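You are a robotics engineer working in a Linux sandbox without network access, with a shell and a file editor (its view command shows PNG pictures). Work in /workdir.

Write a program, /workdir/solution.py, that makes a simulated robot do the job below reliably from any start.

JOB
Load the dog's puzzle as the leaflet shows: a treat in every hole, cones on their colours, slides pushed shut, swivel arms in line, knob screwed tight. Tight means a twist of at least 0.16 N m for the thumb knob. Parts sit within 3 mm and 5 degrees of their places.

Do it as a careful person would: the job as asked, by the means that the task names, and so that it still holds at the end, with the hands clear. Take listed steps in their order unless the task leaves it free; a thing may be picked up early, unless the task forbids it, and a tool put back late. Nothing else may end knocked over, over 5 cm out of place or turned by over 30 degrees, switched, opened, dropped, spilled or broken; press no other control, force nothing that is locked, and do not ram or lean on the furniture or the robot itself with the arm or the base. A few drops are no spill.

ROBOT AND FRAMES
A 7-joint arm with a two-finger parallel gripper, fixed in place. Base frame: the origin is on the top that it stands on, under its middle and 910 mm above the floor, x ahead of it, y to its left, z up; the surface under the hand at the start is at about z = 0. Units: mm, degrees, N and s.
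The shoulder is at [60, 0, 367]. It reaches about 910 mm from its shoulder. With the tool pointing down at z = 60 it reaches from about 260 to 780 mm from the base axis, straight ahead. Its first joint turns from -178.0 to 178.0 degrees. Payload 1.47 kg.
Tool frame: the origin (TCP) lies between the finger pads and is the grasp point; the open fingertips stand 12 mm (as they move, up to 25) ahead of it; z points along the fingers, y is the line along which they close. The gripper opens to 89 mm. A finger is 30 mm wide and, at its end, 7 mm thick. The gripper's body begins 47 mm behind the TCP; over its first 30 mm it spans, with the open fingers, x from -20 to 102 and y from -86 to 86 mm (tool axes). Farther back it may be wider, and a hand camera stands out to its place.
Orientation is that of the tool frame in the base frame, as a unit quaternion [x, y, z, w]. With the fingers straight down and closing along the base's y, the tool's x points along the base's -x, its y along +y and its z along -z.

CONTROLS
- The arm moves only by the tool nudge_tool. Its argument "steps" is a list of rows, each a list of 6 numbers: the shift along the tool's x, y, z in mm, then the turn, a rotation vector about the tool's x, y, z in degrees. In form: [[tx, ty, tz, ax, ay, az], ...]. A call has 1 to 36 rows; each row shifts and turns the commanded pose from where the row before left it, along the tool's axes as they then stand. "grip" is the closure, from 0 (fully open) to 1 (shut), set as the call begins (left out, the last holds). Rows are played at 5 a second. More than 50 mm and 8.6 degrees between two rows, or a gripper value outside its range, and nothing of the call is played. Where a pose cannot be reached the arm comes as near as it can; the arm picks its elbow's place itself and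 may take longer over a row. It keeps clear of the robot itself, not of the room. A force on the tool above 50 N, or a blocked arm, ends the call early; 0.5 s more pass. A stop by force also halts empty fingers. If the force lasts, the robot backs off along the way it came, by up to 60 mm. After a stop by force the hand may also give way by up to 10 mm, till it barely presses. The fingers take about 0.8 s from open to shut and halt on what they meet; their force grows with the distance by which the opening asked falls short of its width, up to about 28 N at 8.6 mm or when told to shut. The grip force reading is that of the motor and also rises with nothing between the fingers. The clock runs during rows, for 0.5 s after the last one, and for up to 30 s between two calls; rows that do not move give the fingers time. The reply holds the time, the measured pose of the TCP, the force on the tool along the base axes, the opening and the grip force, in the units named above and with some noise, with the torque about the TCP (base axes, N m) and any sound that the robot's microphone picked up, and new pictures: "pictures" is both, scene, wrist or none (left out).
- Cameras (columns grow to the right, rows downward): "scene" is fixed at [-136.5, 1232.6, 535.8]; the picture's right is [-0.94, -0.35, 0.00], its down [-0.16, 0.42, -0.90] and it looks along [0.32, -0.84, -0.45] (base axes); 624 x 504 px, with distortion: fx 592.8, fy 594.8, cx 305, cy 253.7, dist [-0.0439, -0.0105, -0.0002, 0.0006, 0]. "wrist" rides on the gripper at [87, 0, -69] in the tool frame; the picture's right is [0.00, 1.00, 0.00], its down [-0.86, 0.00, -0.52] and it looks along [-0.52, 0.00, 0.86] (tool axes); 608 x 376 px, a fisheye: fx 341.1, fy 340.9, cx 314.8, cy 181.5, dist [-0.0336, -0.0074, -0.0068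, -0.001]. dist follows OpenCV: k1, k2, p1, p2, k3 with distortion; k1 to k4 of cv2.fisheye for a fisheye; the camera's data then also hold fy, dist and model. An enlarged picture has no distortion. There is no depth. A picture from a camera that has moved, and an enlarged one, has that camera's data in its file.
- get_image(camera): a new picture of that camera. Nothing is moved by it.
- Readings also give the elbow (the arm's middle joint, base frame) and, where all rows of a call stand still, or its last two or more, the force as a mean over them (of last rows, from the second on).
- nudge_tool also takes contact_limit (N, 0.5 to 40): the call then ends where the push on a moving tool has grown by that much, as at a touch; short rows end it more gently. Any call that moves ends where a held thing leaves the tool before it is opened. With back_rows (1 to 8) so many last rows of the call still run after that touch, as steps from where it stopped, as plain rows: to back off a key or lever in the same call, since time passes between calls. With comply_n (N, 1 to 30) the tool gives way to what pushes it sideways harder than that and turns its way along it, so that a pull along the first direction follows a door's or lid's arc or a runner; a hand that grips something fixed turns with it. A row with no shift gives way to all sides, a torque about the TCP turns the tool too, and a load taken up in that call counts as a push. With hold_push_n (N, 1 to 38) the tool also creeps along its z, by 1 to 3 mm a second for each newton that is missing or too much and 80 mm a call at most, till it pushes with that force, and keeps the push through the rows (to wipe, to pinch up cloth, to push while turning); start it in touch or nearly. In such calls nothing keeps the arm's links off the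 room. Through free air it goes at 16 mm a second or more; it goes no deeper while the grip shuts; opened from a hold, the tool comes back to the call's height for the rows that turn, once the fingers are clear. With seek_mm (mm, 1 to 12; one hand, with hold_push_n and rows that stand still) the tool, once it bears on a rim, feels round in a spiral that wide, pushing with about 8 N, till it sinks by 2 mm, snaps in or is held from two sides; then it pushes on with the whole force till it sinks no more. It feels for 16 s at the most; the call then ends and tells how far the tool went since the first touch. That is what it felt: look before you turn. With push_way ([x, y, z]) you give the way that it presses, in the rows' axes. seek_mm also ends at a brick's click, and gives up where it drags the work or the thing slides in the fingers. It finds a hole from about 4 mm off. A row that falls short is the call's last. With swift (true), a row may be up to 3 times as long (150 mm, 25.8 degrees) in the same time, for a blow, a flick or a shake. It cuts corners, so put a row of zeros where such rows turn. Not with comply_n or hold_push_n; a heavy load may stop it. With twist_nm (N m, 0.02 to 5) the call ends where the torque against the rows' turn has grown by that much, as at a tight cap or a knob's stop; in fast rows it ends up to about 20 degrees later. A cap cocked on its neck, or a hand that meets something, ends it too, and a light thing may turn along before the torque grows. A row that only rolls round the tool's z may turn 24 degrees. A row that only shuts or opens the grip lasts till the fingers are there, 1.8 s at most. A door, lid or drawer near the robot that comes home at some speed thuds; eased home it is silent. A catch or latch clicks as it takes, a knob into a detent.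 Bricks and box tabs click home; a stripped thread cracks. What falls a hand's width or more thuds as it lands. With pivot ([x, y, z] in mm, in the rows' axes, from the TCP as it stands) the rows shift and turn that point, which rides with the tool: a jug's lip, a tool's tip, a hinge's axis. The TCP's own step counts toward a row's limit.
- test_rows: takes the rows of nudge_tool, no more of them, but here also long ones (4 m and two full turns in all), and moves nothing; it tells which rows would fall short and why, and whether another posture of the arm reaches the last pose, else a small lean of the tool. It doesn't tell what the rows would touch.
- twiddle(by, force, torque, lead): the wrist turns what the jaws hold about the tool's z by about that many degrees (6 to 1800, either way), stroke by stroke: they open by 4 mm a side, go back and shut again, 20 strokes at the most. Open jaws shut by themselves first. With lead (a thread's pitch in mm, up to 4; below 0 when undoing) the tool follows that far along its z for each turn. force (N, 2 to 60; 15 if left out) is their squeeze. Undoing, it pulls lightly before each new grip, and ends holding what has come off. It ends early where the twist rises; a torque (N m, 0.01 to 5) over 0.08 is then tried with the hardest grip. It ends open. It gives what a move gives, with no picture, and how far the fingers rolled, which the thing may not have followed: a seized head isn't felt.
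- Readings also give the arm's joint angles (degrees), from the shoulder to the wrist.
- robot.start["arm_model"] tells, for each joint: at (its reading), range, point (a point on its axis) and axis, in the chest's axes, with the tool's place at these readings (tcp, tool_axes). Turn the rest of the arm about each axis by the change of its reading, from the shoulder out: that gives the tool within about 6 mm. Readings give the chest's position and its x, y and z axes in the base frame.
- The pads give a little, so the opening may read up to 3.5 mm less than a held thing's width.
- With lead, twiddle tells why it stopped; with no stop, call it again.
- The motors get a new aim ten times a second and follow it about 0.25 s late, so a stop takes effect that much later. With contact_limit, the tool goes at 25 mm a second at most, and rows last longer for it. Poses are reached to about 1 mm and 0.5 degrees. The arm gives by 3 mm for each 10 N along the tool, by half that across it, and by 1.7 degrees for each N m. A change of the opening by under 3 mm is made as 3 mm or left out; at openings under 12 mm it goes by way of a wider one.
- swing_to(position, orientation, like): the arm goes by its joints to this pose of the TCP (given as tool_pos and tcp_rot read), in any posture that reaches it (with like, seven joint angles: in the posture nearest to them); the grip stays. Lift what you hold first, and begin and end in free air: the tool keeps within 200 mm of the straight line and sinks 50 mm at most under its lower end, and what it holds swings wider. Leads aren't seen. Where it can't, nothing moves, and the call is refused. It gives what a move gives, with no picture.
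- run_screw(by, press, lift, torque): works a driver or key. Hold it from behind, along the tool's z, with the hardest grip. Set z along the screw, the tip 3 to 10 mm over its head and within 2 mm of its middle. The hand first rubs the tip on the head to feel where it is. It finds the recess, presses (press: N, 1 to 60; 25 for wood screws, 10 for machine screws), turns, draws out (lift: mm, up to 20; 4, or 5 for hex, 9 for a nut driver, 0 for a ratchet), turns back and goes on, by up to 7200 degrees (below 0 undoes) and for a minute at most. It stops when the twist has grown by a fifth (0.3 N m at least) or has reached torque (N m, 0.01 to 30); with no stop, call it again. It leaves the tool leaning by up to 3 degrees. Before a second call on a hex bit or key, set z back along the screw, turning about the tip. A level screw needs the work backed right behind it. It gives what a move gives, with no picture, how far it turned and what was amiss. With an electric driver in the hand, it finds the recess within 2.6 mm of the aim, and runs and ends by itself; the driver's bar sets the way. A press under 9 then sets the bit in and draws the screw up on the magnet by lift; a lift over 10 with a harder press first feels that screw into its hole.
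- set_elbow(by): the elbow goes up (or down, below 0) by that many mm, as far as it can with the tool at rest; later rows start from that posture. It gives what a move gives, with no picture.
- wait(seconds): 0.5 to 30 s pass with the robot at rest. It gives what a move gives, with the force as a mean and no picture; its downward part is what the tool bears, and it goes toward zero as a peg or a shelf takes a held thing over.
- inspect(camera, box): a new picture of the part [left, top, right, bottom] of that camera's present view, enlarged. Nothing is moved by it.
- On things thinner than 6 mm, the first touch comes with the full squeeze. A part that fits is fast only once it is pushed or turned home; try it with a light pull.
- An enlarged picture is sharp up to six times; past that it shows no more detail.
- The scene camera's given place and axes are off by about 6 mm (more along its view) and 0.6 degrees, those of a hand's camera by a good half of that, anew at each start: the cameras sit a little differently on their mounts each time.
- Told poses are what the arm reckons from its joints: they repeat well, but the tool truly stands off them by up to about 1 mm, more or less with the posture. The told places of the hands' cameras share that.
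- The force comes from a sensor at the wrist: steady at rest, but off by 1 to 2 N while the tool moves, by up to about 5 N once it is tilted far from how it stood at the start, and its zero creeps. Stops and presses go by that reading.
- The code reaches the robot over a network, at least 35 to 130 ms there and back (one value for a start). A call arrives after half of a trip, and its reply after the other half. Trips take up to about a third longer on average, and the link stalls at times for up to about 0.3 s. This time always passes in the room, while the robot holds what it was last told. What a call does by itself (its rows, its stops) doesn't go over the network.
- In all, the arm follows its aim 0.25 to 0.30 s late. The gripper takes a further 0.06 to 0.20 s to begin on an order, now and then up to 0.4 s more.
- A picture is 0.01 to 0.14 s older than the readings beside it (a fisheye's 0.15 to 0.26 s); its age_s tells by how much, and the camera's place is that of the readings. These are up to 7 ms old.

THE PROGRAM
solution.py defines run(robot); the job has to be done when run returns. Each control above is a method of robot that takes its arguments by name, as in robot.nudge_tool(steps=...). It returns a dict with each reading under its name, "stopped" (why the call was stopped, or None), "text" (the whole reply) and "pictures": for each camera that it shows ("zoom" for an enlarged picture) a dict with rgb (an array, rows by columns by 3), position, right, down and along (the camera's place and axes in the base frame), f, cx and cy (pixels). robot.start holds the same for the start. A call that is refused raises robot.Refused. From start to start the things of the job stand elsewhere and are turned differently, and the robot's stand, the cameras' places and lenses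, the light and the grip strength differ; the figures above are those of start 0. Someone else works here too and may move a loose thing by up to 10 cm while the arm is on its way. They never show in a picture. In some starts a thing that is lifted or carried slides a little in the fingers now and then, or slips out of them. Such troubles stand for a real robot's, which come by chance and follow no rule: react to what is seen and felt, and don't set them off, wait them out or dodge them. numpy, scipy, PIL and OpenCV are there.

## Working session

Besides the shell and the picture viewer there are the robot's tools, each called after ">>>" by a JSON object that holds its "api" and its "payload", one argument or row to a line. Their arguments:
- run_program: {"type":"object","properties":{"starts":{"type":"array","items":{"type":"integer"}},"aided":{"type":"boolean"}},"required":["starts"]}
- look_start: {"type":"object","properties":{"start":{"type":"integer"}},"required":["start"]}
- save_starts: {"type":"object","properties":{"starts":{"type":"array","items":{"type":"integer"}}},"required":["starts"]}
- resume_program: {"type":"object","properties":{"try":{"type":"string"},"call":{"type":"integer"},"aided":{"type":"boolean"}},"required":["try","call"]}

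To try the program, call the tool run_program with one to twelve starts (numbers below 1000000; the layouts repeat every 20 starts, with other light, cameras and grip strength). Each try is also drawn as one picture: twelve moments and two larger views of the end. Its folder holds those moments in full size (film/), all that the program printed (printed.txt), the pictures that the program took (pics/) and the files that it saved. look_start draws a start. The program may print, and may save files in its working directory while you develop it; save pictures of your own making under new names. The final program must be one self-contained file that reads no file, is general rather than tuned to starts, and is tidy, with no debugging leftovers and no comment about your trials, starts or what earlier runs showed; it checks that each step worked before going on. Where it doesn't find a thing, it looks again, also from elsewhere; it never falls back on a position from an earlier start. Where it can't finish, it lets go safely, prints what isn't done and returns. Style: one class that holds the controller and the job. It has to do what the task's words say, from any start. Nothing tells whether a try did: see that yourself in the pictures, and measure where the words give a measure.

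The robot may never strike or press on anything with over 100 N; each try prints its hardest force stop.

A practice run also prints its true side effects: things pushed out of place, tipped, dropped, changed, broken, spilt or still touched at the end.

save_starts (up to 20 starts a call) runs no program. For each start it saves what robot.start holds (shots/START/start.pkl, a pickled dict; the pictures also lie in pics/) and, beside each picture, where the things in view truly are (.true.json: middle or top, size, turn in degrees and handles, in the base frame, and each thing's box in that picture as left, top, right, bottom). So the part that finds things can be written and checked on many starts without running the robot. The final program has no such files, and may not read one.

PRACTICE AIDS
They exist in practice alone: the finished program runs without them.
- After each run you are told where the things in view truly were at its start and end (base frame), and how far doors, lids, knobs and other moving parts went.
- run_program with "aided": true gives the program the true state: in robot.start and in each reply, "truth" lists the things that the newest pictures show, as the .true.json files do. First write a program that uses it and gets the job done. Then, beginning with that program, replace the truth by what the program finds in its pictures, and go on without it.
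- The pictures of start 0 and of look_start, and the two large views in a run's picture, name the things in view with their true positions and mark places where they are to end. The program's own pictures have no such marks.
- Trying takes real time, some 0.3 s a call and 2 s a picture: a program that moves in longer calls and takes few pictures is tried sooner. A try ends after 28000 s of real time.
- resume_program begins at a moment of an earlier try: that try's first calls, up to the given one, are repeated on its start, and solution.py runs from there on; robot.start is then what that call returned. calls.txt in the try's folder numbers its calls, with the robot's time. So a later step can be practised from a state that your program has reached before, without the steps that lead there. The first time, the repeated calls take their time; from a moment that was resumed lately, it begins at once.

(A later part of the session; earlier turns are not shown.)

```bash
cd /workdir && cat src/d_scene.py src/e_plan.py
```

```text
    # ---------------------------------------------------------------- finding things

    def sweep(self, stations):
        """Wide pictures from high above, at stations of (bearing, radius, tool pitch)."""
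        views = []
        for bearing, radius, pitch in stations:
            pose = (shift(*self.shoulder[:2], 420) @ turn(Z, bearing) @ shift(x=radius)
                    @ turn(Y, -pitch) @ FLIP)
            if self.travel(pose):
                views.append(self.photo())
        return views

    def survey(self, offset=0):
        """Pictures of all the counter within reach: a near round, and a far one where it goes on."""
        bearings = np.arange(-130, 120, 40) + offset
        if abs(self.state['joint angles'][0] - 110) < abs(self.state['joint angles'][0] + 130):
            bearings = bearings[::-1]
        views = self.sweep((bearing, 440, 12) for bearing in bearings)
        (surface,), _ = self.from_above(views, self.surface, 0, 4)
        surface = surface.repeat(4, 0).repeat(4, 1)
        arc = turn(Z, np.arange(-20, 21))[:, :3, 0] * 590
        far = [bearing for bearing in bearings[::-1] + 20 if self.read(
            surface, carry(shift(*self.shoulder) @ turn(Z, bearing), arc)).mean() > 0.15]
        return views + self.sweep((bearing, 540, 40) for bearing in far)

    def surface(self, view):
        self.colours(view)
        return [view.surface], view.usable

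    def calibrate(self, views):
        """Finds the base, then the camera's true mount from several looks at it."""
        self.base = self.spot_base(views)
        if self.base is None:
            return False
        deck = np.array([(x, y, DECK) for x in range(-60, 61, 6) for y in range(-25, 96, 6)])
        colour = self.sample(views, carry(self.base, deck))
        self.balance = np.clip(BASE_TINT * colour[1] / colour, 0.7, 1.4).astype(np.float32)
        self.chart(views)
        radial = self.base[:3, 3] - self.shoulder
        spot = (shift(*self.shoulder[:2]) @ turn(Z, heading(radial))
                @ shift(x=max(norm(radial[:2]) + 30, 290)))
        middle = self.base[:3, 3] + DECK * Z
        poses = [spot @ shift(z=200) @ turn(Z, yaw) @ FLIP for yaw in (-135, -45, 45, 135)]
        yaws, pitches = np.array([(110, 25), (40, -15), (-70, 25), (-110, 25), (0, -15), (70, 25)]).T
        slanted = self.facing(middle, heading(radial) + yaws, pitches, 330)
        joints, reached = self.inverse(slanted)
        poses += list(slanted[reached & (self.hazard(slanted, joints)[0] < 15)][:3])
        looks = [self.photo() for pose in poses if self.travel(pose)]
        rough = self.spot_base(looks)
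        if len(looks) < 4 or rough is None:
            return False
        self.base, score = self.fit(BASE, rough, looks, (12, 12, 8, 8, 5, 5, 3, 2, 1.5, 1, 1),
                                    slack=(30, 30, 0.5, 0.05, 0.05, 10), calibrate=True)
        views += looks
        return score > 0.55

    def facing(self, point, yaw, pitch, distance):
        """Tool poses from which the camera sees a point just above its picture's middle."""
        sight = (self.lens.mount @ turn(X, 7))[:3, 2]
        target = self.lens.mount[:3, 3] + distance * sight
        return shift(*point) @ turn(Z, yaw) @ turn(Y, -pitch) @ FLIP @ shift(*-target)

    def chart(self, views):
        """Maps the counter and its mats anew from survey pictures."""
        for view in views:
            view.masks = None
        (surface,), _ = self.from_above(views, self.surface, 0, 4)
        (mats,), _ = self.from_above(
            views, lambda view: ([self.colours(view)['mat']], view.usable), MAT_HEIGHT)
        self.ground[:] = 0
        for outline in self.patches(mats > 0.5, 2, 10000):
            cv2.fillConvexPoly(self.ground, outline, MAT_HEIGHT)
        self.tabletop = np.zeros(MAP_SIZE, np.uint8)
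        for outline in self.patches(surface > 0.6, 4, 50000, merge=True):
            cv2.fillConvexPoly(self.tabletop, outline, 1)
        self.in_view, self.in_the_open = np.zeros((2,) + mats.shape, bool)
        self.carve(views)

    def patches(self, mask, pitch, least, merge=False):
        """Rectangles, in map cells, round a mask's patches of at least that area."""
        mask = cv2.morphologyEx(mask.astype(np.uint8), cv2.MORPH_OPEN, self.disc(4))
        outlines = [outline * pitch for outline
                    in cv2.findContours(mask, cv2.RETR_EXTERNAL, cv2.CHAIN_APPROX_SIMPLE)[0]
                    if cv2.contourArea(outline) * pitch ** 2 > least]
        if merge and outlines:
            outlines = [np.vstack(outlines)]
        return [cv2.boxPoints(cv2.minAreaRect(outline)).round().astype(np.int32)
                for outline in outlines]

    def carve(self, views):
        """Bulky things stand where none of the pictures so far has shown the counter."""
        for view in views:
            (clear,), weight = self.from_above([view], self.surface, 5)
            self.in_view |= weight > 0.03
            self.in_the_open |= (weight > 0.03) & (clear > 0.5)
        hidden = self.in_view & ~self.in_the_open & (self.tabletop[::2, ::2] > 0)
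        known = [(self.base, BASE), (np.eye(4), PLATE)]
        known += [(part.pose, PARTS[part.kind]) for part in self.loose if part.merit > CREDIBLE]
        for pose, model in known:
            hidden &= ~self.footprint(model, pose, hidden.shape, MAP_CORNER, 2, 10)
        hidden = cv2.morphologyEx(hidden.astype(np.uint8), cv2.MORPH_CLOSE, self.disc(3))
        core = ndimage.distance_transform_edt(hidden) > 23
        bulky = hidden * (ndimage.distance_transform_edt(~core) < 40) * core.any()
        bulky = ndimage.binary_fill_holes(cv2.morphologyEx(bulky, cv2.MORPH_CLOSE, self.disc(22)))
        room = ndimage.distance_transform_edt(~bulky) - ndimage.distance_transform_edt(bulky)
        room = 2 * room if bulky.any() else room + 500
        self.elbow_room = room.astype(np.float32).repeat(2, 0).repeat(2, 1)
        self.redraw()

    def take_stock(self, views):
        """Brings the list of loose parts up to date wherever these wide pictures show the counter."""
        for view in views:
            self.colours(view)
            view.tones = list(np.moveaxis(np.sqrt(view.rgb + np.float32(2)), 2, 0))
        vacant = (self.tabletop[::2, ::2] > 0) & (norm(self.grid(2) - self.shoulder) < REACH)
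        area = vacant.shape, MAP_CORNER, 2
        stock = [part for part in self.loose if part.merit > CREDIBLE and self.lies_there(part, views)]
        doubted = [part for part in self.loose if not any(part is other for other in stock)]
        for part in stock:
            vacant &= ~self.footprint(PARTS[part.kind], part.pose, *area, 3)
        for kind, model in PARTS.items():
            if model.count == sum(seat.kind == kind for seat in self.seated):
                continue
            radii = norm(model.corners[:, :2])
            brim = model.corners[radii > radii.max() - 0.1, 2].max()
            maps, weight = self.from_above(
                views, lambda view: ([self.loose_tint(view, model.colour), *view.tones], view.usable),
                cv2.blur(self.support[::2, ::2], (5, 5)) + brim)
            known = [part for part in doubted if part.kind == kind]
            tint = maps[0] * vacant * (self.elbow_room[::2, ::2] > (-25 if model.round else -60))
            for rough, match in islice(self.matches(tint, maps[1:], model, 2, 0.45), model.count + 4):
                part = min(known, key=lambda old: self.apart(old, rough), default=None)
                if part is not None and self.apart(part, rough) < 8 + model.width / 4:
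                    known = [old for old in known if old is not part]
                else:
                    part = self.recognise(kind, rough, match, views)
                if part is not None:
                    stock.append(part)
            stock += [part for part in known
                      if weight[self.footprint(model, part.pose, *area, 8)].min() < 0.1]
            for part in stock:
                if part.kind == kind and part.merit > 1.1:
                    vacant &= ~self.footprint(model, part.pose, *area, 3)
        self.loose = stock
        self.carve(views)

    def loose_tint(self, view, colour):
        """The pixels of a colour, leaving out what has that colour in the puzzle as it stands."""
        fixed = [(self.base @ seat.pose, body) for seat in self.seated
                 for body in PARTS[seat.kind].solids if PARTS[seat.kind].colour == colour]
        if colour == 'brown':
            fixed += [(self.base, body) for body in BASE.solids[2:]]
        return view.masks[colour] * ~self.silhouette(view, fixed, 3)

    def nearest(self, views, point):
        """The closest of the wide pictures that show a point."""
        return sorted((view for view in views if self.usable(view, point[None])[0]),
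                      key=lambda view: norm(self.eye(view)[:3, 3] - point))[:4]

    def lies_there(self, part, views):
        """Whether wide pictures show a part's edges in its known place, or can't tell."""
        point, cover = self.middle(part), self.neighbours(part)
        views = [view for view in self.nearest(views, point)
                 if norm(self.eye(view)[:3, 3] - point) < 600
                 and not self.hidden(point[None], self.eye(view)[:3, 3], cover)[0]]
        return not views or self.fit(PARTS[part.kind], part.pose, views, (4, 3, 2, 1.5),
                                     slack=(4, 4, 1, 2, 2, 4), cover=cover)[1] > FAIR_FIT

    @staticmethod
    def middle(part):
        return carry(part.pose, PARTS[part.kind].middle[None])[0]

    def apart(self, part, pose):
        return norm((self.middle(part) - pose[:3, 3])[:2])

    def resting(self, model, point, yaw, lean):
        """The pose of a part that lies with its middle over a point."""
        pose = shift(*point[:2]) @ turn(Z, yaw) @ turn(Y, lean) @ shift(*-model.middle)
        return shift(z=self.read(self.support, point) - carry(pose, model.corners)[:, 2].min()) @ pose

    def recognise(self, kind, rough, match, views):
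        """A new loose part, if the edges in the pictures bear out a patch of its colour."""
        model, point = PARTS[kind], rough[:3, 3]
        pose, score = self.fit(model, self.resting(model, point, heading(rough[:, 0]), 0),
                               self.nearest(views, point), (7, 5, 3, 2, 1.5), slack=(9, 9, 3, 4, 4, 15))
        merit = match + score
        if merit < 1.6:                     # the leaflet shows likenesses of the parts
            merit += min(self.read(self.elbow_room, point) + 8, 0) / 50
        return Record(kind=kind, pose=pose, merit=merit, misses=0) if merit > 0.95 else None

    def neighbours(self, part):
        """The bodies that may hide some of a loose part."""
        floor = self.read(self.support, self.middle(part))
        sink = shift(z=floor - DECK if MAT_HEIGHT < floor < DECK else 0)    # the slab has no hollows
        return [(sink @ pose if body is SLAB else pose, body) for pose, body in self.bodies(part)
                if norm(pose[:3, 3] - part.pose[:3, 3]) < 230]

    @staticmethod
    def settled(model, pose):
        """A measured pose made level if it nearly is; a round part gets a level y axis."""
        if tilt(pose) < (6 if model.round else 2):
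            attitude = turn(Z, heading(pose[:, 0]))
        elif model.round:
            attitude = turn(Z, heading(pose[:, 2])) @ turn(Y, tilt(pose))
        else:
            return pose
        return shift(*carry(pose, model.middle[None])[0]) @ attitude @ shift(*-model.middle)

    def measure(self, part, views):
        """Fits a part in close pictures, trying the ways in which it can lie; returns the score."""
        model, point = PARTS[part.kind], self.middle(part)
        cover, yaw = self.neighbours(part), heading(part.pose[:, 0])
        rounds = [[part.pose] + [self.resting(model, point, yaw + quarter, 0)
                                 for quarter in ((0, 90) if part.kind == 'slide' else (0,))],
                  [self.resting(model, point + 8 * side, yaw, 0)
                   for side in turn(Z, yaw + np.arange(0, 360, 60))[:, :3, 0]],
                  [self.resting(model, point, yaw, lean) for lean in model.rests[1:]
                   for yaw in range(0, 360, 30)]]
        best = 0.0
        for starts in rounds:
            for start in starts:
                pose, score = self.fit(model, start, views, (6, 4, 3, 2, 1.2, 0.8, 0.6),
                                       slack=(9, 9, 9, 20, 20, 20), cover=cover)
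                if score > best:
                    best, part.pose = score, self.settled(model, pose)
            if best > GOOD_FIT:
                break
        return best

    def viewpoints(self, part, earlier):
        """Tool poses with a clear sight of a part, from a new side if there are earlier views."""
        point = self.middle(part)
        self.redraw(part)
        yaws, pitches = np.meshgrid(np.arange(0, 360, 20), (-10, 5, 20, 35, 50))
        poses = np.vstack([self.facing(point, yaws.ravel(), pitches.ravel(), distance)
                           for distance in (240, 310)])
        joints, reached = self.inverse(poses)
        eyes = (poses @ self.lens.mount)[:, :3, 3]
        sight = point + np.linspace(0.1, 1, 25)[:, None] * (eyes - point)[:, None]
        cost = (abs(joints - self.state['joint angles']).max(1) / 30 + norm(eyes - point) / 40
                + self.crowding(sight[:, 3:], 10)
                + 10 * ((self.depth(6, sight) > 0) | (self.clearance(sight, PLATE) < 6)))
        for view in earlier:
            cosine = unit(eyes - point) @ unit(self.eye(view)[:3, 3] - point)
            cost += np.maximum(40 - np.degrees(np.arccos(np.clip(cosine, -1, 1))), 0)
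        self.redraw()
        hazard, tight = self.hazard(poses, joints)
        order = np.argsort(cost + hazard + 2 * tight)
        return poses[order[(reached & (hazard < 15))[order]][:5]]

    def study(self, part):
        """Looks at a loose part from two sides, following it if it has been moved.

        Returns the part as it lies now, with its close pictures, or None.
        """
        views = []
        for _ in range(4):
            if not any(self.travel(pose) for pose in self.viewpoints(part, views)):
                break
            self.take_stock([self.photo()])
            if not any(other is part for other in self.loose):
                near = [other for other in self.loose
                        if other.kind == part.kind and self.apart(other, part.pose) < 130]
                if not near:
                    return None
                part, views = min(near, key=lambda other: self.apart(other, part.pose)), []
            views.append(self.close_up(carry(part.pose, PARTS[part.kind].corners), 14))
            if len(views) > 1 and self.measure(part, views[-2:]) > FAIR_FIT:
                part.merit = 2.0
                return part
        part.merit = min(part.merit, 1.5) - 0.6
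        return None

    # ---------------------------------------------------------------- planning grasps

    def grasps(self, model):
        """Tool poses in a part's frame, by orientation and placement, and how poorly they hold."""
        spin, pitch = np.reshape(np.meshgrid(model.spins, np.arange(-130, 131, 10)), (2, -1, 1))
        aside, height = np.reshape(np.meshgrid(model.aside, np.arange(2, model.side[1] + 7, 2)), (2, -1))
        tip = self.fingertip(model.width)
        holds = turn(Z, spin) @ shift(aside, 0, height) @ turn(Y, pitch) @ FLIP @ shift(z=-tip)
        length = deepest = 0
        for x in np.arange(-model.span, model.span + 1, 4):
            side = shift(x, 0, np.arange(*model.side, 0.5) + 0.25)[:, :3, 3]
            local = carry(np.linalg.inv(holds), side)
            on_pad = np.clip((14 - abs(local[..., 0])) / 7, 0, 1) * (local[..., 2] < tip - 1.5)
            length = np.maximum(length, 0.5 * on_pad.sum(-1))
            deepest = np.maximum(deepest, (on_pad * (tip - local[..., 2])).max(-1))
        corner = height - 15 * abs(np.sin(np.radians(pitch)))
        return holds, (30 / (length + 0.01) + abs(aside) / 4 + 2 * np.maximum(7 - deepest, 0)
                       + BLOCKED * ((length < 3.5) | (corner < model.lowest)))

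    def pokes(self):
        """Attitudes of the nearly shut hand, and the x, y and z of its fingers' ends in each."""
        bearing, lean, spin = np.reshape(np.mgrid[0:360:30, 0:51:10, 0:360:15], (3, -1))
        attitudes = turn(Z, bearing) @ turn(Y, lean) @ turn(Z, spin) @ FLIP
        attitudes = attitudes[(lean > 0) | (bearing == 0)]
        fingers = self.fingers(PLAY)
        ends = carry(attitudes, self.lattice(fingers[0:2] + fingers[4:6], 2))
        return attitudes, *np.moveaxis(ends, 2, 0)

    def pushes(self):
        """Tool poses in a slide's frame in which the fingers meet its knob squarely."""
        attitudes, x, y, z = self.pokes()
        holds = []
        for height in (16.5, 13.5, 10):
            up = height - z.min(1)
            low, high = (np.where(z + up[:, None] < top, x, -np.inf) for top in (23.5, 27))
            nose = low > low.max(1, keepdims=True) - 1
            poses = shift(-8 - low.max(1), -(y * nose).sum(1) / nose.sum(1), up) @ attitudes
            holds.append(poses[high.max(1) - low.max(1) < 2.5])
        return np.vstack(holds)

    def presses(self):
        """Tool poses in which the fingers come down on the origin."""
        attitudes, x, y, z = self.pokes()
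        nose = z < z.min(1, keepdims=True) + 1
        x, y = ((along * nose).sum(1) / nose.sum(1) for along in (x, y))
        return shift(-x, -y, -z.min(1)) @ attitudes

    def hand_strain(self, poses, width, fall):
        """Costs for rows of tool poses round a part, and how far each has to be raised."""
        ends, rest = self.hand_points(width + PLAY)
        ends[:, 2] += self.fingertip(width) - self.fingertip(width + PLAY)
        ends = carry(poses, ends)
        sunk = self.depth(2, ends) + 1.5
        lift = np.clip(sunk, 0, fall)
        clear = self.depth(0, ends) + 0.5 <= lift
        ends, rest = (points + lift[clear, None, None] * Z
                      for points in (ends[clear], carry(poses[clear], rest)))
        hand = np.concatenate([ends, rest], 1)
        plate = self.clearance(hand)
        cost = np.full(len(poses), BLOCKED)
        cost[clear] = (lift[clear] + np.clip(self.depth(6, ends) + 3.5, 0, 8)
                       + 80 * (sunk[clear] > fall) + 120 * (self.depth(6, rest) > -2)
                       + BLOCKED * ((self.depth(2, rest) > -1) | (plate < 2))
                       + 2 * np.clip(self.depth(12, rest) + 8, 0, 15)
                       + 0.2 * np.clip(self.depth(22, rest) + 20, 0, 30)
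                       + np.maximum(11 - plate, 0) ** 2 + self.crowding(hand, 30))
        return cost, lift

    def arm_strain(self, poses):
        """Costs for rows of tool poses that the arm has to come down to."""
        joints, reached = self.inverse(poses)
        reached &= self.inverse(shift(z=70) @ poses, joints)[1]
        margin = np.minimum(joints - self.arm.limits[0], self.arm.limits[1] - joints).min(1)
        cost = self.cramped(joints) + np.maximum(13 - margin, 0) ** 2 / 4 + abs(joints[:, 6]) / 200
        for pose in self.balked:
            way = gap(pose, poses)
            cost += 120 * ((norm(way[:, :2]) < 30) & (norm(way[:, 3:]) < 18))
        return cost + BLOCKED * ~reached

    def strain(self, places, holds, wanted, width, steepest, fall=0):
        """Costs and lifts, by orientation, placement and place, of holding a part at some places.

        Only the wanted holds are weighed, and only with the tool tilted by steepest at most.
        """
        poses = places @ holds[:, :, None]
        lean = tilt(poses @ FLIP)
        live = wanted[..., None] & (lean <= steepest)
        cost, lift = np.full(live.shape, BLOCKED), np.zeros(live.shape)
        cells = np.argwhere(live)
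        for first in range(0, len(cells), 1000):
            chunk = tuple(cells[first:first + 1000].T)
            cost[chunk], lift[chunk] = self.hand_strain(poses[chunk], width, fall)
        cost += (lean / 10) ** 2
        way, place = np.nonzero(cost.min(1) < BLOCKED)
        if len(way):
            best = way, cost.argmin(1)[way, place], place
            cost[way, :, place] += self.arm_strain(shift(z=lift[best]) @ poses[best])[:, None]
        return cost, lift

    @staticmethod
    def spins(model):
        """The turns about its axis that leave a part as it was."""
        return turn(Z, np.arange(0, 360, 15 if model.round else 180))

    def target(self, seat):
        """All the ways in which a part may take its seat."""
        model = PARTS[seat.kind]
        places = np.vstack(self.base @ seat.entries[:, None] @ self.spins(model))
        overhung = self.clearance(carry(places, model.edges[:, :3])) < 4
        onward = norm(places[:, :3, 3] - (self.base @ seat.pose)[:3, 3])
        return Record(places=places, cost=BLOCKED * overhung + (onward - onward.min()) / 3,
                      fall=seat.fall, coaxial=seat.kind == 'knob')

    def spare_target(self, model, pose):
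        """Poses on free, level spots in which a part can be left for a better grasp."""
        points = self.grid(20).reshape(-1, 3)
        points = points[abs(norm((points - self.shoulder)[:, :2]) - 440) < 110]
        points[:, 2] = self.read(self.ground, points)
        cost = norm(points - pose[:3, 3]) / 25 + self.crowding(points[:, None], 170)
        cost += 40 * (self.read(self.tabletop, points[:, None] + 180 * COMPASS) == 0).mean(1)
        for radius, penalty in ((0, BLOCKED), (22, BLOCKED), (45, 200), (70, 20), (100, 4)):
            ring = points[:, None] + radius * COMPASS
            uneven = self.read(self.heights[12], ring) != points[:, 2:]
            uneven |= self.read(self.ground, ring) != points[:, 2:]
            cost += penalty * (uneven | (self.read(self.tabletop, ring) == 0)).any(1)
        leans = {0: 0, model.rights: 8}
        leans.update({lean: 45 + lean / 2.5 for lean in model.rests if 80 < lean < tilt(pose) + 10})
        places, costs = [], []
        for _ in range(2):
            spot, spot_cost = points[cost.argmin()], cost.min()
            cost += 500 * (norm(points - spot) < 150)
            for lean, lean_cost in leans.items():
                poses = np.array([self.resting(model, spot, yaw, lean) for yaw in range(0, 360, 30)])
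                later = np.zeros(len(poses))
                if lean > 80:           # it must lie so that it can be stood up next
                    hold = (shift(z=model.side[1]) @ turn(Y, 50 - lean) @ turn(Z, 180) @ FLIP
                            @ shift(z=-self.fingertip(model.width)))
                    later = self.arm_strain(poses @ hold) + self.crowding(
                        carry(poses @ hold, self.hand_points(model.width)[1]), 40)
                places += [poses, poses @ turn(Z, 180)]
                costs += [later + spot_cost + lean_cost] * 2
        return Record(places=np.vstack(places), cost=np.concatenate(costs),
                      fall=2 * model.round, coaxial=False)

    def put_strain(self, target, holds, wanted, model, steepest):
        """Costs and lifts, by orientation, placement and place, of bringing a part to a target."""
        if target.coaxial:
            wanted = wanted & (norm(np.linalg.inv(holds)[..., :2, 3]) < 1.5)
            steepest = 2.5
        cost, lift = self.strain(target.places, holds, wanted, model.width, steepest, target.fall)
        return cost + target.cost, lift

    def plan(self, part, seat, attempt):
        """The grasp that takes a part best to its seat, or else to a spare spot; None if none does.

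        The more attempts a seat has taken, the less is expected of a spare spot. A cone that the
        camera sees end on can't be measured well enough in the fingers to be seated.
        """
        model = PARTS[part.kind]
        holds, slackness = self.grasps(model)
        spins = self.spins(model)
        sight = unit((holds @ self.lens.mount)[..., :3, 3] - model.middle)
        end_on = np.clip(20 * (abs(sight[..., 2]) - 0.9), 0, 1) * (part.kind in RINGS)
        self.redraw(part)
        best = Record(cost=400, hold=None)
        for steepest, direct, enough in ((22, True, 40), (66, True, 90), (66, False, 0)):
            if direct:
                picks, _ = self.strain(part.pose @ spins, holds, slackness < BLOCKED, model.width, steepest)
            target = self.target(seat) if direct else self.spare_target(model, part.pose)
            cost = slackness + picks.min(2)
            puts, _ = self.put_strain(target, holds, cost < best.cost, model, steepest)
            cost += puts.min(2) + (70 * end_on if direct else 50 + 50 * min(attempt, 3))
            index = np.unravel_index(cost.argmin(), cost.shape)
            if cost[index] < best.cost:
                best = Record(cost=cost[index], hold=holds[index], direct=direct,
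                              spin=spins[picks[index].argmin()])
            if best.cost < enough:
                break
        self.redraw()
        return None if best.hold is None else best

    def best_put(self, target):
        """The best pose in which to let go of the part as it is held, or None if there is none."""
        hold = np.linalg.inv(self.held.offset)
        cost, lift = self.put_strain(target, hold[None, None], np.ones((1, 1), bool),
                                     PARTS[self.held.kind], 70)
        swivel = norm(gap(self.aim, target.places @ hold)[:, 3:])
        cost = cost[0, 0] + swivel / 60 + 12 * (swivel > 6)
        index = cost.argmin()
        return None if cost[index] > 400 else shift(z=lift[0, 0, index]) @ target.places[index]

    def roomier(self, part):
        """The shift that drags a flat part to where it can be grasped best."""
        model = PARTS[part.kind]
        offsets = self.slidings(carry(part.pose, foot(model)), 120)[::2]
        places = shift(*offsets.T) @ part.pose
        pitch = np.array([[-40], [-20], [0], [20], [40]])
        grips = (shift(model.aside[::2], 0, 3 + 15 * abs(np.sin(np.radians(pitch)))) @ turn(Y, pitch)
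                 @ FLIP @ shift(z=-self.fingertip(model.width)))
        grips = np.vstack([spin @ grips for spin in self.spins(model)])
        cost = self.strain(places, grips, np.ones(grips.shape[:2], bool), model.width, 50)[0]
        return offsets[(cost.min((0, 1)) + norm(offsets) / 10).argmin()]

    def best_stroke(self, holds, start, end, width=0):
        """Of some tool poses in a thing's frame, the best for shifting it from one pose to another."""
        places = np.r_[start[None], between(start, end, 12, 90)]
        cost = self.strain(places, holds[:, None], np.ones((len(holds), 1), bool), width, 60)[0][:, 0]
        cost = cost.max(1) + cost.mean(1)
        return holds[cost.argmin()] if cost.min() < BLOCKED else None
```

```bash
cd /workdir && cat src/f_job.py; cat t37.py; cat mkx.sh
```

```text
    # ---------------------------------------------------------------- checking

    def holding(self):
        """Whether the fingers press on something as wide as the part that they should hold."""
        if self.held is None or self.state['grasp_force'] < 0.8:
            return False
        model = PARTS[self.held.kind]
        return 0.7 - model.squeeze < self.state['gripper_width'] - model.width < 2.5

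    def see_held(self):
        """Measures where the part sits in the fingers."""
        if not self.holding():
            return False
        model = PARTS[self.held.kind]
        view = self.close_up(carry(self.tool() @ self.held.offset, model.corners), 10)
        tool, view.hand = view.tool, view.hand[:-len(model.solids)]
        pads = shift(z=self.fingertip(model.width) - 6)
        best, offset = 0.0, self.held.offset
        guesses = (0, 0), (0, 6), (12, 0), (-12, 0), (28, 3), (-28, 3), (0, -6), (0, 12)
        for play, (angle, slip) in product((1, 6), guesses):
            start = shift(z=slip) @ pads @ turn(Y, angle) @ np.linalg.inv(pads) @ offset
            pose, score = self.fit(model, tool @ start, [view], (4, 3, 2, 1.2, 0.8, 0.5),
                                   slack=(4, play, 4, play, 8, play), axes=tool[:3, :3])
            score -= 0.02 * (play - 1)      # the pads seldom let it twist
            if score > max(best, FAIR_FIT):
                best, self.held.offset = score, np.linalg.inv(tool) @ pose
            if best > GOOD_FIT:
                break
        return best > 0

    def see_base(self):
        """Measures the base's pose from where the hand is; False if it isn't where it was."""
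        self.lens.tool = self.tool()
        points = carry(self.base, BASE.edges[:, :3])
        eye = self.eye(self.lens)
        ahead = unit(points - eye[:3, 3]) @ eye[:3, 2]
        view = self.close_up(points[ahead >= min(0.78, np.quantile(ahead, 0.7))], 5)
        level = shift(*self.base[:3, 3]) @ turn(Z, heading(self.base[:, 0]))
        pose, score = self.fit(BASE, level, [view], (6, 4, 3, 2, 1.2, 0.8),
                               slack=(5, 5, 2, 0.05, 0.05, 3), cover=self.seated_bodies())
        if score > FAIR_FIT:
            self.base = pose
        return score > FAIR_FIT

    def find_base(self):
        """Finds the base anew from high above."""
        bearing = heading(self.base[:3, 3] - self.shoulder)
        views = self.sweep((bearing + side, 400, 8) for side in (-20, 0, 20))
        rough = self.spot_base(views) if views else None
        if rough is not None:
            cover = [(rough @ np.linalg.inv(self.base) @ pose, body)
                     for pose, body in self.seated_bodies()]
            pose, score = self.fit(BASE, rough, views, (10, 8, 5, 3, 2, 1.5),
                                   slack=(30, 30, 0.5, 0.05, 0.05, 10), cover=cover)
            if score > 0.8 * FAIR_FIT:
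                self.base = pose
                self.redraw()

    def see_seat(self, seat):
        """The pose in which a part is seen in or on its seat, or None."""
        model, pose = PARTS[seat.kind], self.base @ seat.pose
        sunk = -1 if seat.rim == POST_TOP else min(seat.rim - seat.pose[2, 3], model.side[1]) - 1.5
        cover = [(pose, block(-70, 70, -70, 70, -30, sunk))]
        cover += [(self.base, body) for body in BASE.solids[1:]]
        if seat.kind != 'treat':            # the models have no cups to look into
            cover += self.seated_bodies(seat)
        view = self.close_up(carry(pose, model.corners), 10)
        turns = turn(Z, np.arange(0, 360, 60)) if model.round else ()
        level = [pose, *(pose @ spin @ shift(x=3) for spin in turns)]
        level += [pose @ turn(Z, angle) for angle in (5, -5, 10, -10, 16, -16) if model.span]
        leaning = [pose @ shift(*model.middle + 3 * Z) @ spin @ turn(Y, lean) @ shift(*-model.middle)
                   for lean in model.rests[1:3] for spin in turns]
        best, sighted = FAIR_FIT, None
        for starts, sway, doubt in ((level, 2, 0), (leaning, 20, 0.1)):
            for start in starts:
                found, score = self.fit(model, start, [view], (4, 3, 2, 1.2, 0.8, 0.6),
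                                        slack=(4, 4, 2, sway, sway, 6), cover=cover)
                if score - doubt > best:
                    best, sighted = score - doubt, found
                if best > GOOD_FIT:
                    return sighted
        return sighted

    def check(self, seat):
        """Looks at a seat, in doubt from three sides. Returns the part seen there, if any, with its
        misfit: how far it is off, where 1 is just right and infinity not seen at all."""
        model, views = PARTS[seat.kind], []
        part = Record(kind=seat.kind, pose=self.base @ seat.pose, merit=2.0, misses=0, misfit=np.inf)
        play = (5.5, 4, 10) if seat.kind == 'treat' else (2.5, 2.5, 3.5)
        for look in range(3):
            stay = look == 0 and norm((self.aim - part.pose)[:2, 3]) < 70
            if not stay and not any(self.travel(pose) for pose in self.viewpoints(part, views)):
                break
            views.append(Record(tool=self.tool(), mount=self.lens.mount))
            self.see_base()
            pose = self.see_seat(seat)
            if pose is not None:
                off = gap(self.base @ seat.pose, pose)
                swivel = tilt(pose) if model.round else norm(off[3:])
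                misfit = max(np.divide((norm(off[:2]), abs(off[2]), swivel), play))
                if misfit < part.misfit:
                    part.pose, part.misfit = pose, misfit
            if part.misfit < 1:
                break
        return part

    # ---------------------------------------------------------------- handling parts

    def approach(self, goal):
        """Takes the hand to a pose near its work; notes what can't be had."""
        way = gap(self.aim, goal)
        near = norm(way[:2]) < 12 and norm(way[3:]) < 12
        arrived = self.feel(goal, force=8) if near else self.travel(goal)
        if not arrived and (self.held is None or self.holding()):
            self.balked.append(goal)
        return arrived

    def lower(self, goal, press=0.0):
        """Feels down to a tool pose, and by press mm beyond; whether it got there."""
        if self.aim[2, 3] - goal[2, 3] < 20 or self.feel(shift(z=12) @ goal, 4, 5):
            self.feel(shift(z=-press) @ goal, 2, 4)
        return self.tool()[2, 3] - goal[2, 3] < 2.5

    def seat_down(self, seat, entry, seek):
        """Lowers the held part into its seat; once it has entered, it may rub on the way.

        With seek, a part that lands on the rim is led round in a small spiral till it drops in.
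        """
        goal, press = self.carrying(entry), {'treat': 0, 'knob': 4}.get(seat.kind, 1)
        for _ in range(4):
            goal[:2, 3] = self.aim[:2, 3]
            if self.lower(goal, press):
                return self.holding()
            outside = (self.tool() @ self.held.offset)[2, 3] > seat.rim - 4
            if not self.holding() or (outside and not seek):
                break
            if outside:
                self.state = self.robot.nudge_tool(steps=[[0.0] * 6] * 5, hold_push_n=5, seek_mm=2,
                                                   push_way=(-self.aim[2, :3]).tolist())
                self.aim, seek = self.tool(), False
                self.line(shift(z=2) @ self.aim)
        return False

    def pick(self, part, plan):
        """Grasps a part as planned and lifts it."""
        model, hold = PARTS[part.kind], plan.spin @ plan.hold
        tips = carry(part.pose @ hold, self.hand_points(model.width)[0])
        hover = shift(z=carry(part.pose, model.corners)[:, 2].max() - tips[:, 2].min() + 22)
        self.open_to(model.width + PLAY)
        if not self.approach(hover @ part.pose @ hold):
            return False
        view = self.close_up(carry(part.pose, model.corners), 12)
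        pose, score = self.fit(model, part.pose, [view], (4, 3, 2, 1.2, 0.8, 0.6),
                               slack=(4, 4, 0.5, 0.1, 0.1, 0.1 if model.round else 3),
                               cover=self.neighbours(part))
        if score < FAIR_FIT:
            return False
        if not (self.approach(hover @ pose @ hold) and self.lower(pose @ hold)):
            self.balked.append(pose @ hold)
            self.line(hover @ pose @ hold, 15)
            return False
        self.open_to(model.width - model.squeeze)
        self.held = Record(kind=part.kind, offset=np.linalg.inv(plan.hold))
        if not self.holding():
            self.let_go()
            return False
        self.loose = [other for other in self.loose if other is not part]
        self.redraw()
        if not self.feel(self.lift_off(), force=10) and self.holding():
            self.loose.append(part)
            self.redraw()
            self.let_go()
            return False
        self.rise(max(self.depth(6, carry(self.aim @ self.held.offset, model.edges[:, :3])) + 10, 35))
        return True

    def let_go(self):
        self.open_to(PARTS[self.held.kind].width + PLAY - 1)
        self.held = None
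        self.rise(45)

    def carrying(self, pose, height=None):
        """The tool pose that puts the held part in a pose, or over it with its foot at a height."""
        if height is not None:
            lowest = carry(pose, PARTS[self.held.kind].corners)[:, 2].min()
            pose = shift(z=max(height - lowest, 0.5)) @ pose
        return pose @ np.linalg.inv(self.held.offset)

    def line_up(self, seat, entry):
        """Brings the held part over its seat, measuring both; returns its exact entry, or None."""
        low = self.carrying(entry, seat.rim + 18)
        stops = [low]
        if norm(gap(self.aim, low)[:3]) > 40:
            joints = self.inverse(low[None])[0][0]
            stops[:0] = [pose for pose, _ in self.above(low, joints, low[2, 3] + POST_TOP - seat.rim)]
        for stop in stops:
            if not self.approach(stop):
                return None
            if not self.see_base():
                self.find_base()
                return None
        self.redraw()
        if not self.see_held():
            return None
        entry = self.best_put(self.target(seat))
        if entry is None or norm(gap(self.aim, self.carrying(entry))[3:]) > 6:
            return None
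        return entry

    def place(self, seat):
        """Sets the held part in its seat and lets go of it; if it won't go in, it stays held."""
        offsets = [(0, 0), (0, 0), (0, 0.8), (0, -0.8), (0.9, 0), (-0.9, 0), (0, 0), (0, 0)]
        for _ in range(len(offsets) + 3):
            if not (offsets and self.holding()):
                break
            entry = self.best_put(self.target(seat))
            if entry is None:
                break
            entry = self.line_up(seat, entry)
            if entry is None:
                continue
            entry = shift(*self.base[:3, :2] @ offsets.pop(0)) @ entry
            over = self.carrying(entry, seat.rim + 3)
            if self.approach(over):
                self.trim(over)
                if self.seat_down(seat, entry, seek=len(offsets) < 2 and seat.kind != 'treat'):
                    if seat.kind == 'knob':
                        self.tighten()
                    else:
                        self.let_go()
                    if seat.kind == 'slide':
                        self.push_shut(seat, entry)
                    return
            self.line(shift(z=max(over[2, 3] - self.aim[2, 3], 0)) @ self.aim, 8)
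            self.rise(15)

    def push_shut(self, seat, entry):
        """Pushes a slide from where it was set down along its channel, till it is seen at the end."""
        self.open_to(PLAY)
        run = carry(np.linalg.inv(self.base @ seat.pose), entry[None, :3, 3])[0, 0]
        for _ in range(4):
            home = self.base @ seat.pose @ turn(Z, 0 if run < 0 else 180)
            hold = self.best_stroke(self.pushes(), home @ shift(x=-abs(run) - 10), home)
            if hold is None:
                return
            start, near, beyond = home @ shift(x=np.array([-abs(run) - 6, -8, 9])) @ hold
            if self.approach(shift(z=30) @ start) and self.lower(start):
                if any(self.feel(near, 5, 8) for _ in range(2)):
                    self.feel(beyond, 1, 4)
                self.feel(shift(*-8 * home[:3, 0]) @ self.aim)
            else:
                self.balked.append(start)
            self.rise(45)
            if self.check(seat).misfit < 1:
                return

    def tighten(self):
        """Screws the knob down till it takes the twist."""
        for angle in (360, *[720] * 7):
            self.state = self.robot.twiddle(by=angle, force=20, torque=KNOB_TWIST, lead=KNOB_LEAD)
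            self.aim = self.tool()
            self.tight = 'torque asked' in (self.state['stopped'] or '')
            if self.tight:
                break
        self.held = None
        self.rise(45)

    def nudge(self, part):
        """Strokes a part with the fingertips: tips a leaning one upright, drags a flat one clear."""
        model, start = PARTS[part.kind], self.middle(part)
        start[2] = carry(part.pose, model.corners)[:, 2].max()
        leaning = tilt(part.pose) > 12
        if not (leaning or model.span):
            return
        self.redraw(part)
        run = -36 * unit(part.pose[:3, 2] * [1, 1, 0]) if leaning else self.roomier(part)
        start -= (0.85 * run + 2.5 * Z) * leaning
        hold = self.best_stroke(self.presses(), shift(*start), shift(*start + run))
        self.redraw()
        self.open_to(PLAY)
        if hold is not None and self.approach(shift(*start + 30 * Z) @ hold):
            if self.lower(shift(*start) @ hold, 0 if leaning else 5):
                self.feel(shift(*run) @ self.aim, 4, 6 if leaning else 12)
                part.pose = shift(*run * (not leaning)) @ part.pose
            self.rise(40)

    def make_room(self):
        """Draws the base out by its post, by 40 mm at most, if seats lie by the stand's plate."""
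        seats = carry(self.base, np.array([seat.pose[:3, 3] for seat in leaflet()]))
        if self.clearance(seats) > 20:
            return
        self.redraw(BASE)
        rim = carry(self.base, foot(SLAB))
        offsets = self.slidings(rim, 36)
        cost = (norm(offsets) + 5 * np.maximum(35 - self.clearance(seats + offsets[:, None]), 0)
                + abs(offsets @ self.base[:3, 0]) / 2 + self.crowding(rim + offsets[:, None], 40))
        offset = offsets[cost.argmin()]
        grips = shift(0, POST_Y, POST_TOP - 17) @ turn(Z, np.arange(0, 360, 15)) @ FLIP
        hold = self.best_stroke(grips, self.base, shift(*offset) @ self.base, 2 * PLAY)
        self.redraw()
        self.open_to(3 * PLAY)
        if hold is None or not (self.approach(shift(z=70) @ self.base @ hold) and self.see_base()):
            return
        grip = self.base @ hold
        if self.approach(shift(z=70) @ grip) and self.lower(grip):
            self.open_to(3)
            self.feel(shift(*offset) @ grip, 3, 15)
            self.base = shift(*(self.tool() - grip)[:2, 3]) @ self.base
            self.open_to(3 * PLAY)
        self.rise(70)
        if not self.see_base():
            self.find_base()
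        self.redraw()

    def set_aside(self):
        """Sets the held part down on a free spot; it is then a loose part again."""
        kind = self.held.kind
        for attempt in range(5):
            self.see_held()
            if not self.holding():
                break
            spot = self.best_put(self.spare_target(PARTS[kind], self.aim @ self.held.offset))
            if spot is None:
                break
            goal = self.carrying(spot)
            if not self.approach(shift(z=40) @ goal):
                continue
            self.see_held()
            if attempt < 2 and norm(gap(goal, self.carrying(spot))[3:]) > 6:
                continue
            goal[:3, 3] += (spot - goal @ self.held.offset)[:3, 3]
            self.lower(goal, 1.5 if kind == 'treat' else 6)
            if self.tool()[2, 3] - goal[2, 3] < 10 and self.holding():
                self.loose.append(Record(kind=kind, pose=spot, merit=2.0, misses=0))
                self.let_go()
                self.redraw()
                return True
            self.balked.append(goal)
            self.rise(40)
        return False

    def abandon(self):
        """Lowers the held part as it is, till it touches something, and lets go of it there."""
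        corners = carry(self.aim @ self.held.offset, PARTS[self.held.kind].corners)
        self.feel(shift(z=self.depth(0, corners) - 3) @ self.aim)
        self.let_go()

    # ---------------------------------------------------------------- the job

    def look_round(self, offset):
        """Surveys the counter anew and lists the loose parts."""
        self.open_to(FULL_OPENING)
        views = self.survey(offset)
        if self.base is None and not self.calibrate(views):
            self.base = None
            return False
        self.loose = [part for part in self.loose if part.merit > CREDIBLE]
        self.chart(views)
        self.take_stock(views)
        return True

    def fetch(self, kind):
        """A loose part of that kind, measured closely, or None; one on the base goes first."""
        for offset in (None, 20, 10):
            if offset is not None:
                self.look_round(offset)
            for _ in range(3):
                parts = [part for part in self.likeliest(kind) if part.merit > 0.6]
                if not parts:
                    break
                part = self.study(max(parts, key=lambda part: part.merit - part.misses
                                      + (self.read(self.support, self.middle(part)) > MAT_HEIGHT)))
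                if part is not None:
                    return part
        return None

    def bring(self, part, seat, attempt):
        """Takes a part to its seat, or nearer to that; whether it is now there or has gone astray."""
        plan = self.plan(part, seat, attempt)
        if plan is None:
            self.nudge(part)
        if plan is None or not self.pick(part, plan):
            part.misses += 0.5
            return False
        if plan.direct:
            self.place(seat)
        if self.holding() and self.set_aside():
            return False
        if self.holding():
            self.abandon()
        self.held = None
        return True

    def fill(self, seat):
        """Fills one seat, beginning anew after each mishap; returns the part's misfit."""
        released = False
        for attempt in range(11):
            if released or seat.kind in self.strays:
                part = self.check(seat)
                seen = part.misfit < np.inf
                if seen:
                    self.loose = [other for other in self.loose
                                  if other.kind != part.kind or self.apart(other, part.pose) > 32]
                if part.misfit < 1 or (seen and (attempt > 6 or seat.kind in ('slide', 'knob'))):
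                    return part.misfit
                if seen and seat.kind == 'treat' and attempt < 4:
                    self.nudge(part)
                    continue
                self.strays.add(seat.kind)
                if seen:
                    self.loose.append(part)
                elif released:
                    self.look_round(0)
            part = self.fetch(seat.kind)
            if part is None:
                break
            released = self.bring(part, seat, attempt)
        return np.inf

    def align(self, seat):
        """Turns a swivel arm or the lid into line by pinching its end."""
        model = PARTS[seat.kind]
        grips = (self.base @ seat.pose @ self.spins(model) @ shift(36, 0, model.side[1] - 9) @ FLIP
                 @ shift(z=-self.fingertip(model.width)))
        grip = grips[self.arm_strain(grips).argmin()]
        self.open_to(FULL_OPENING)
        above = shift(z=POST_TOP + 30 - seat.pose[2, 3]) @ grip
        if self.approach(above):
            self.trim(above)
            if self.lower(grip):
                self.open_to(model.width - 1)
                self.open_to(model.width + 2 * PLAY)
            self.line(above, 15)

    def withdraw(self):
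        """Sets down what the hand holds and takes the hand clear."""
        if self.holding() and not self.set_aside() and self.holding():
            self.abandon()
        self.sweep([(heading(self.aim[:3, 3] - self.shoulder), 440, 12)])

    def load(self):
        seats, misfits = list(leaflet()), {}
        try:
            self.line(shift(z=420 - self.aim[2, 3]) @ self.aim)
            if any(self.look_round(offset) for offset in (0, 20)):
                self.make_room()
                for seat in seats:
                    misfits[seat.name] = self.fill(seat)
                    if misfits[seat.name] == np.inf:
                        break
                    self.seated.append(seat)
                    self.redraw()
            for seat in self.seated:
                if PARTS[seat.kind].span and self.held is None:
                    misfits[seat.name] = self.check(seat).misfit
                    if misfits[seat.name] > 1:
                        self.align(seat)
                        misfits[seat.name] = self.check(seat).misfit
        except self.robot.Refused as refusal:
            print('The robot refused a move:', refusal)
        self.withdraw()
        undone = [seat.name for seat in seats
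                  if misfits.get(seat.name, np.inf) > 1 or (seat.kind == 'knob' and not self.tight)]
        print('Not done: ' + ', '.join(undone) if undone else 'The puzzle is loaded.')


def run(robot):
    PuzzleLoader(robot).load()
"""replay see_seat on logged views"""
from off import *
import re,sys
from multiprocessing import Pool
exec(open('final.py').read());G=globals()
S={s.name:s for s in leaflet()}
def job(a):
    d,pairs=a;c=setup(G,d);out=[]
    for n,name in pairs:
        v=view(G,c,d,n);c.seated=[S[k] for k in v.s['seated']];c.close_up=lambda *a:v;seat=S[name]
        sc=[];f=PuzzleLoader.fit
        def fit(*a,**k): r=f(c,*a,**k);sc.append(r[1]);return r
        c.fit=fit;p=c.see_seat(seat);m=PARTS[seat.kind]
        if p is None: out.append(f'{n}:{seat.kind}:-{max(sc):.2f}');continue
        off=gap(c.base@seat.pose,p);mis=max(np.divide((norm(off[:2]),abs(off[2]),tilt(p) if m.round else norm(off[3:])),(5.5,4,10) if seat.kind=='treat' else (2.5,2.5,3.5)))
        if mis>.8 or max(sc)<.7 or '024' in d: out.append(f'{n}:{seat.kind}:{max(sc):.2f}/m{mis:.1f}t{tilt(p):.0f}')
    return f'{d[5:]} {len(pairs)} '+' '.join(out)
def pairs(d,lim):
    P=[];name=None
    for l in open(d+'/log.txt'):
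        m=re.search(r'>(?:misfit|check) (.*?) @',l)
        if m: name=m[1]
        m=re.search(r'fit see_seat \[v(\d+)',l)
        if m and name and (int(m[1]),name) not in P and lim(int(m[1])): P.append((int(m[1]),name))
    return d,P
if __name__=='__main__':
    A=[pairs(d,lambda n:True) for d in sorted(glob.glob('runs/019*'))]+[pairs('runs/024_start2',lambda n:n<60 or 370<n<425 or 770<n<835)]
    for s in Pool(2).map(job,A): print(s)
#!/bin/bash
# mkx.sh SRC CALL LAST 'DROPS dict' ['extra code']
cd /workdir; cat x_res.py > x_tmp.py
cat >> x_tmp.py <<F

def run(robot):
    c, S, k = restored(robot, '$1', $2)
    DROPS.update(${4:-dict()})
    $5
    go_on(c, S, k, $3)
F
./build.sh x_tmp.py
```

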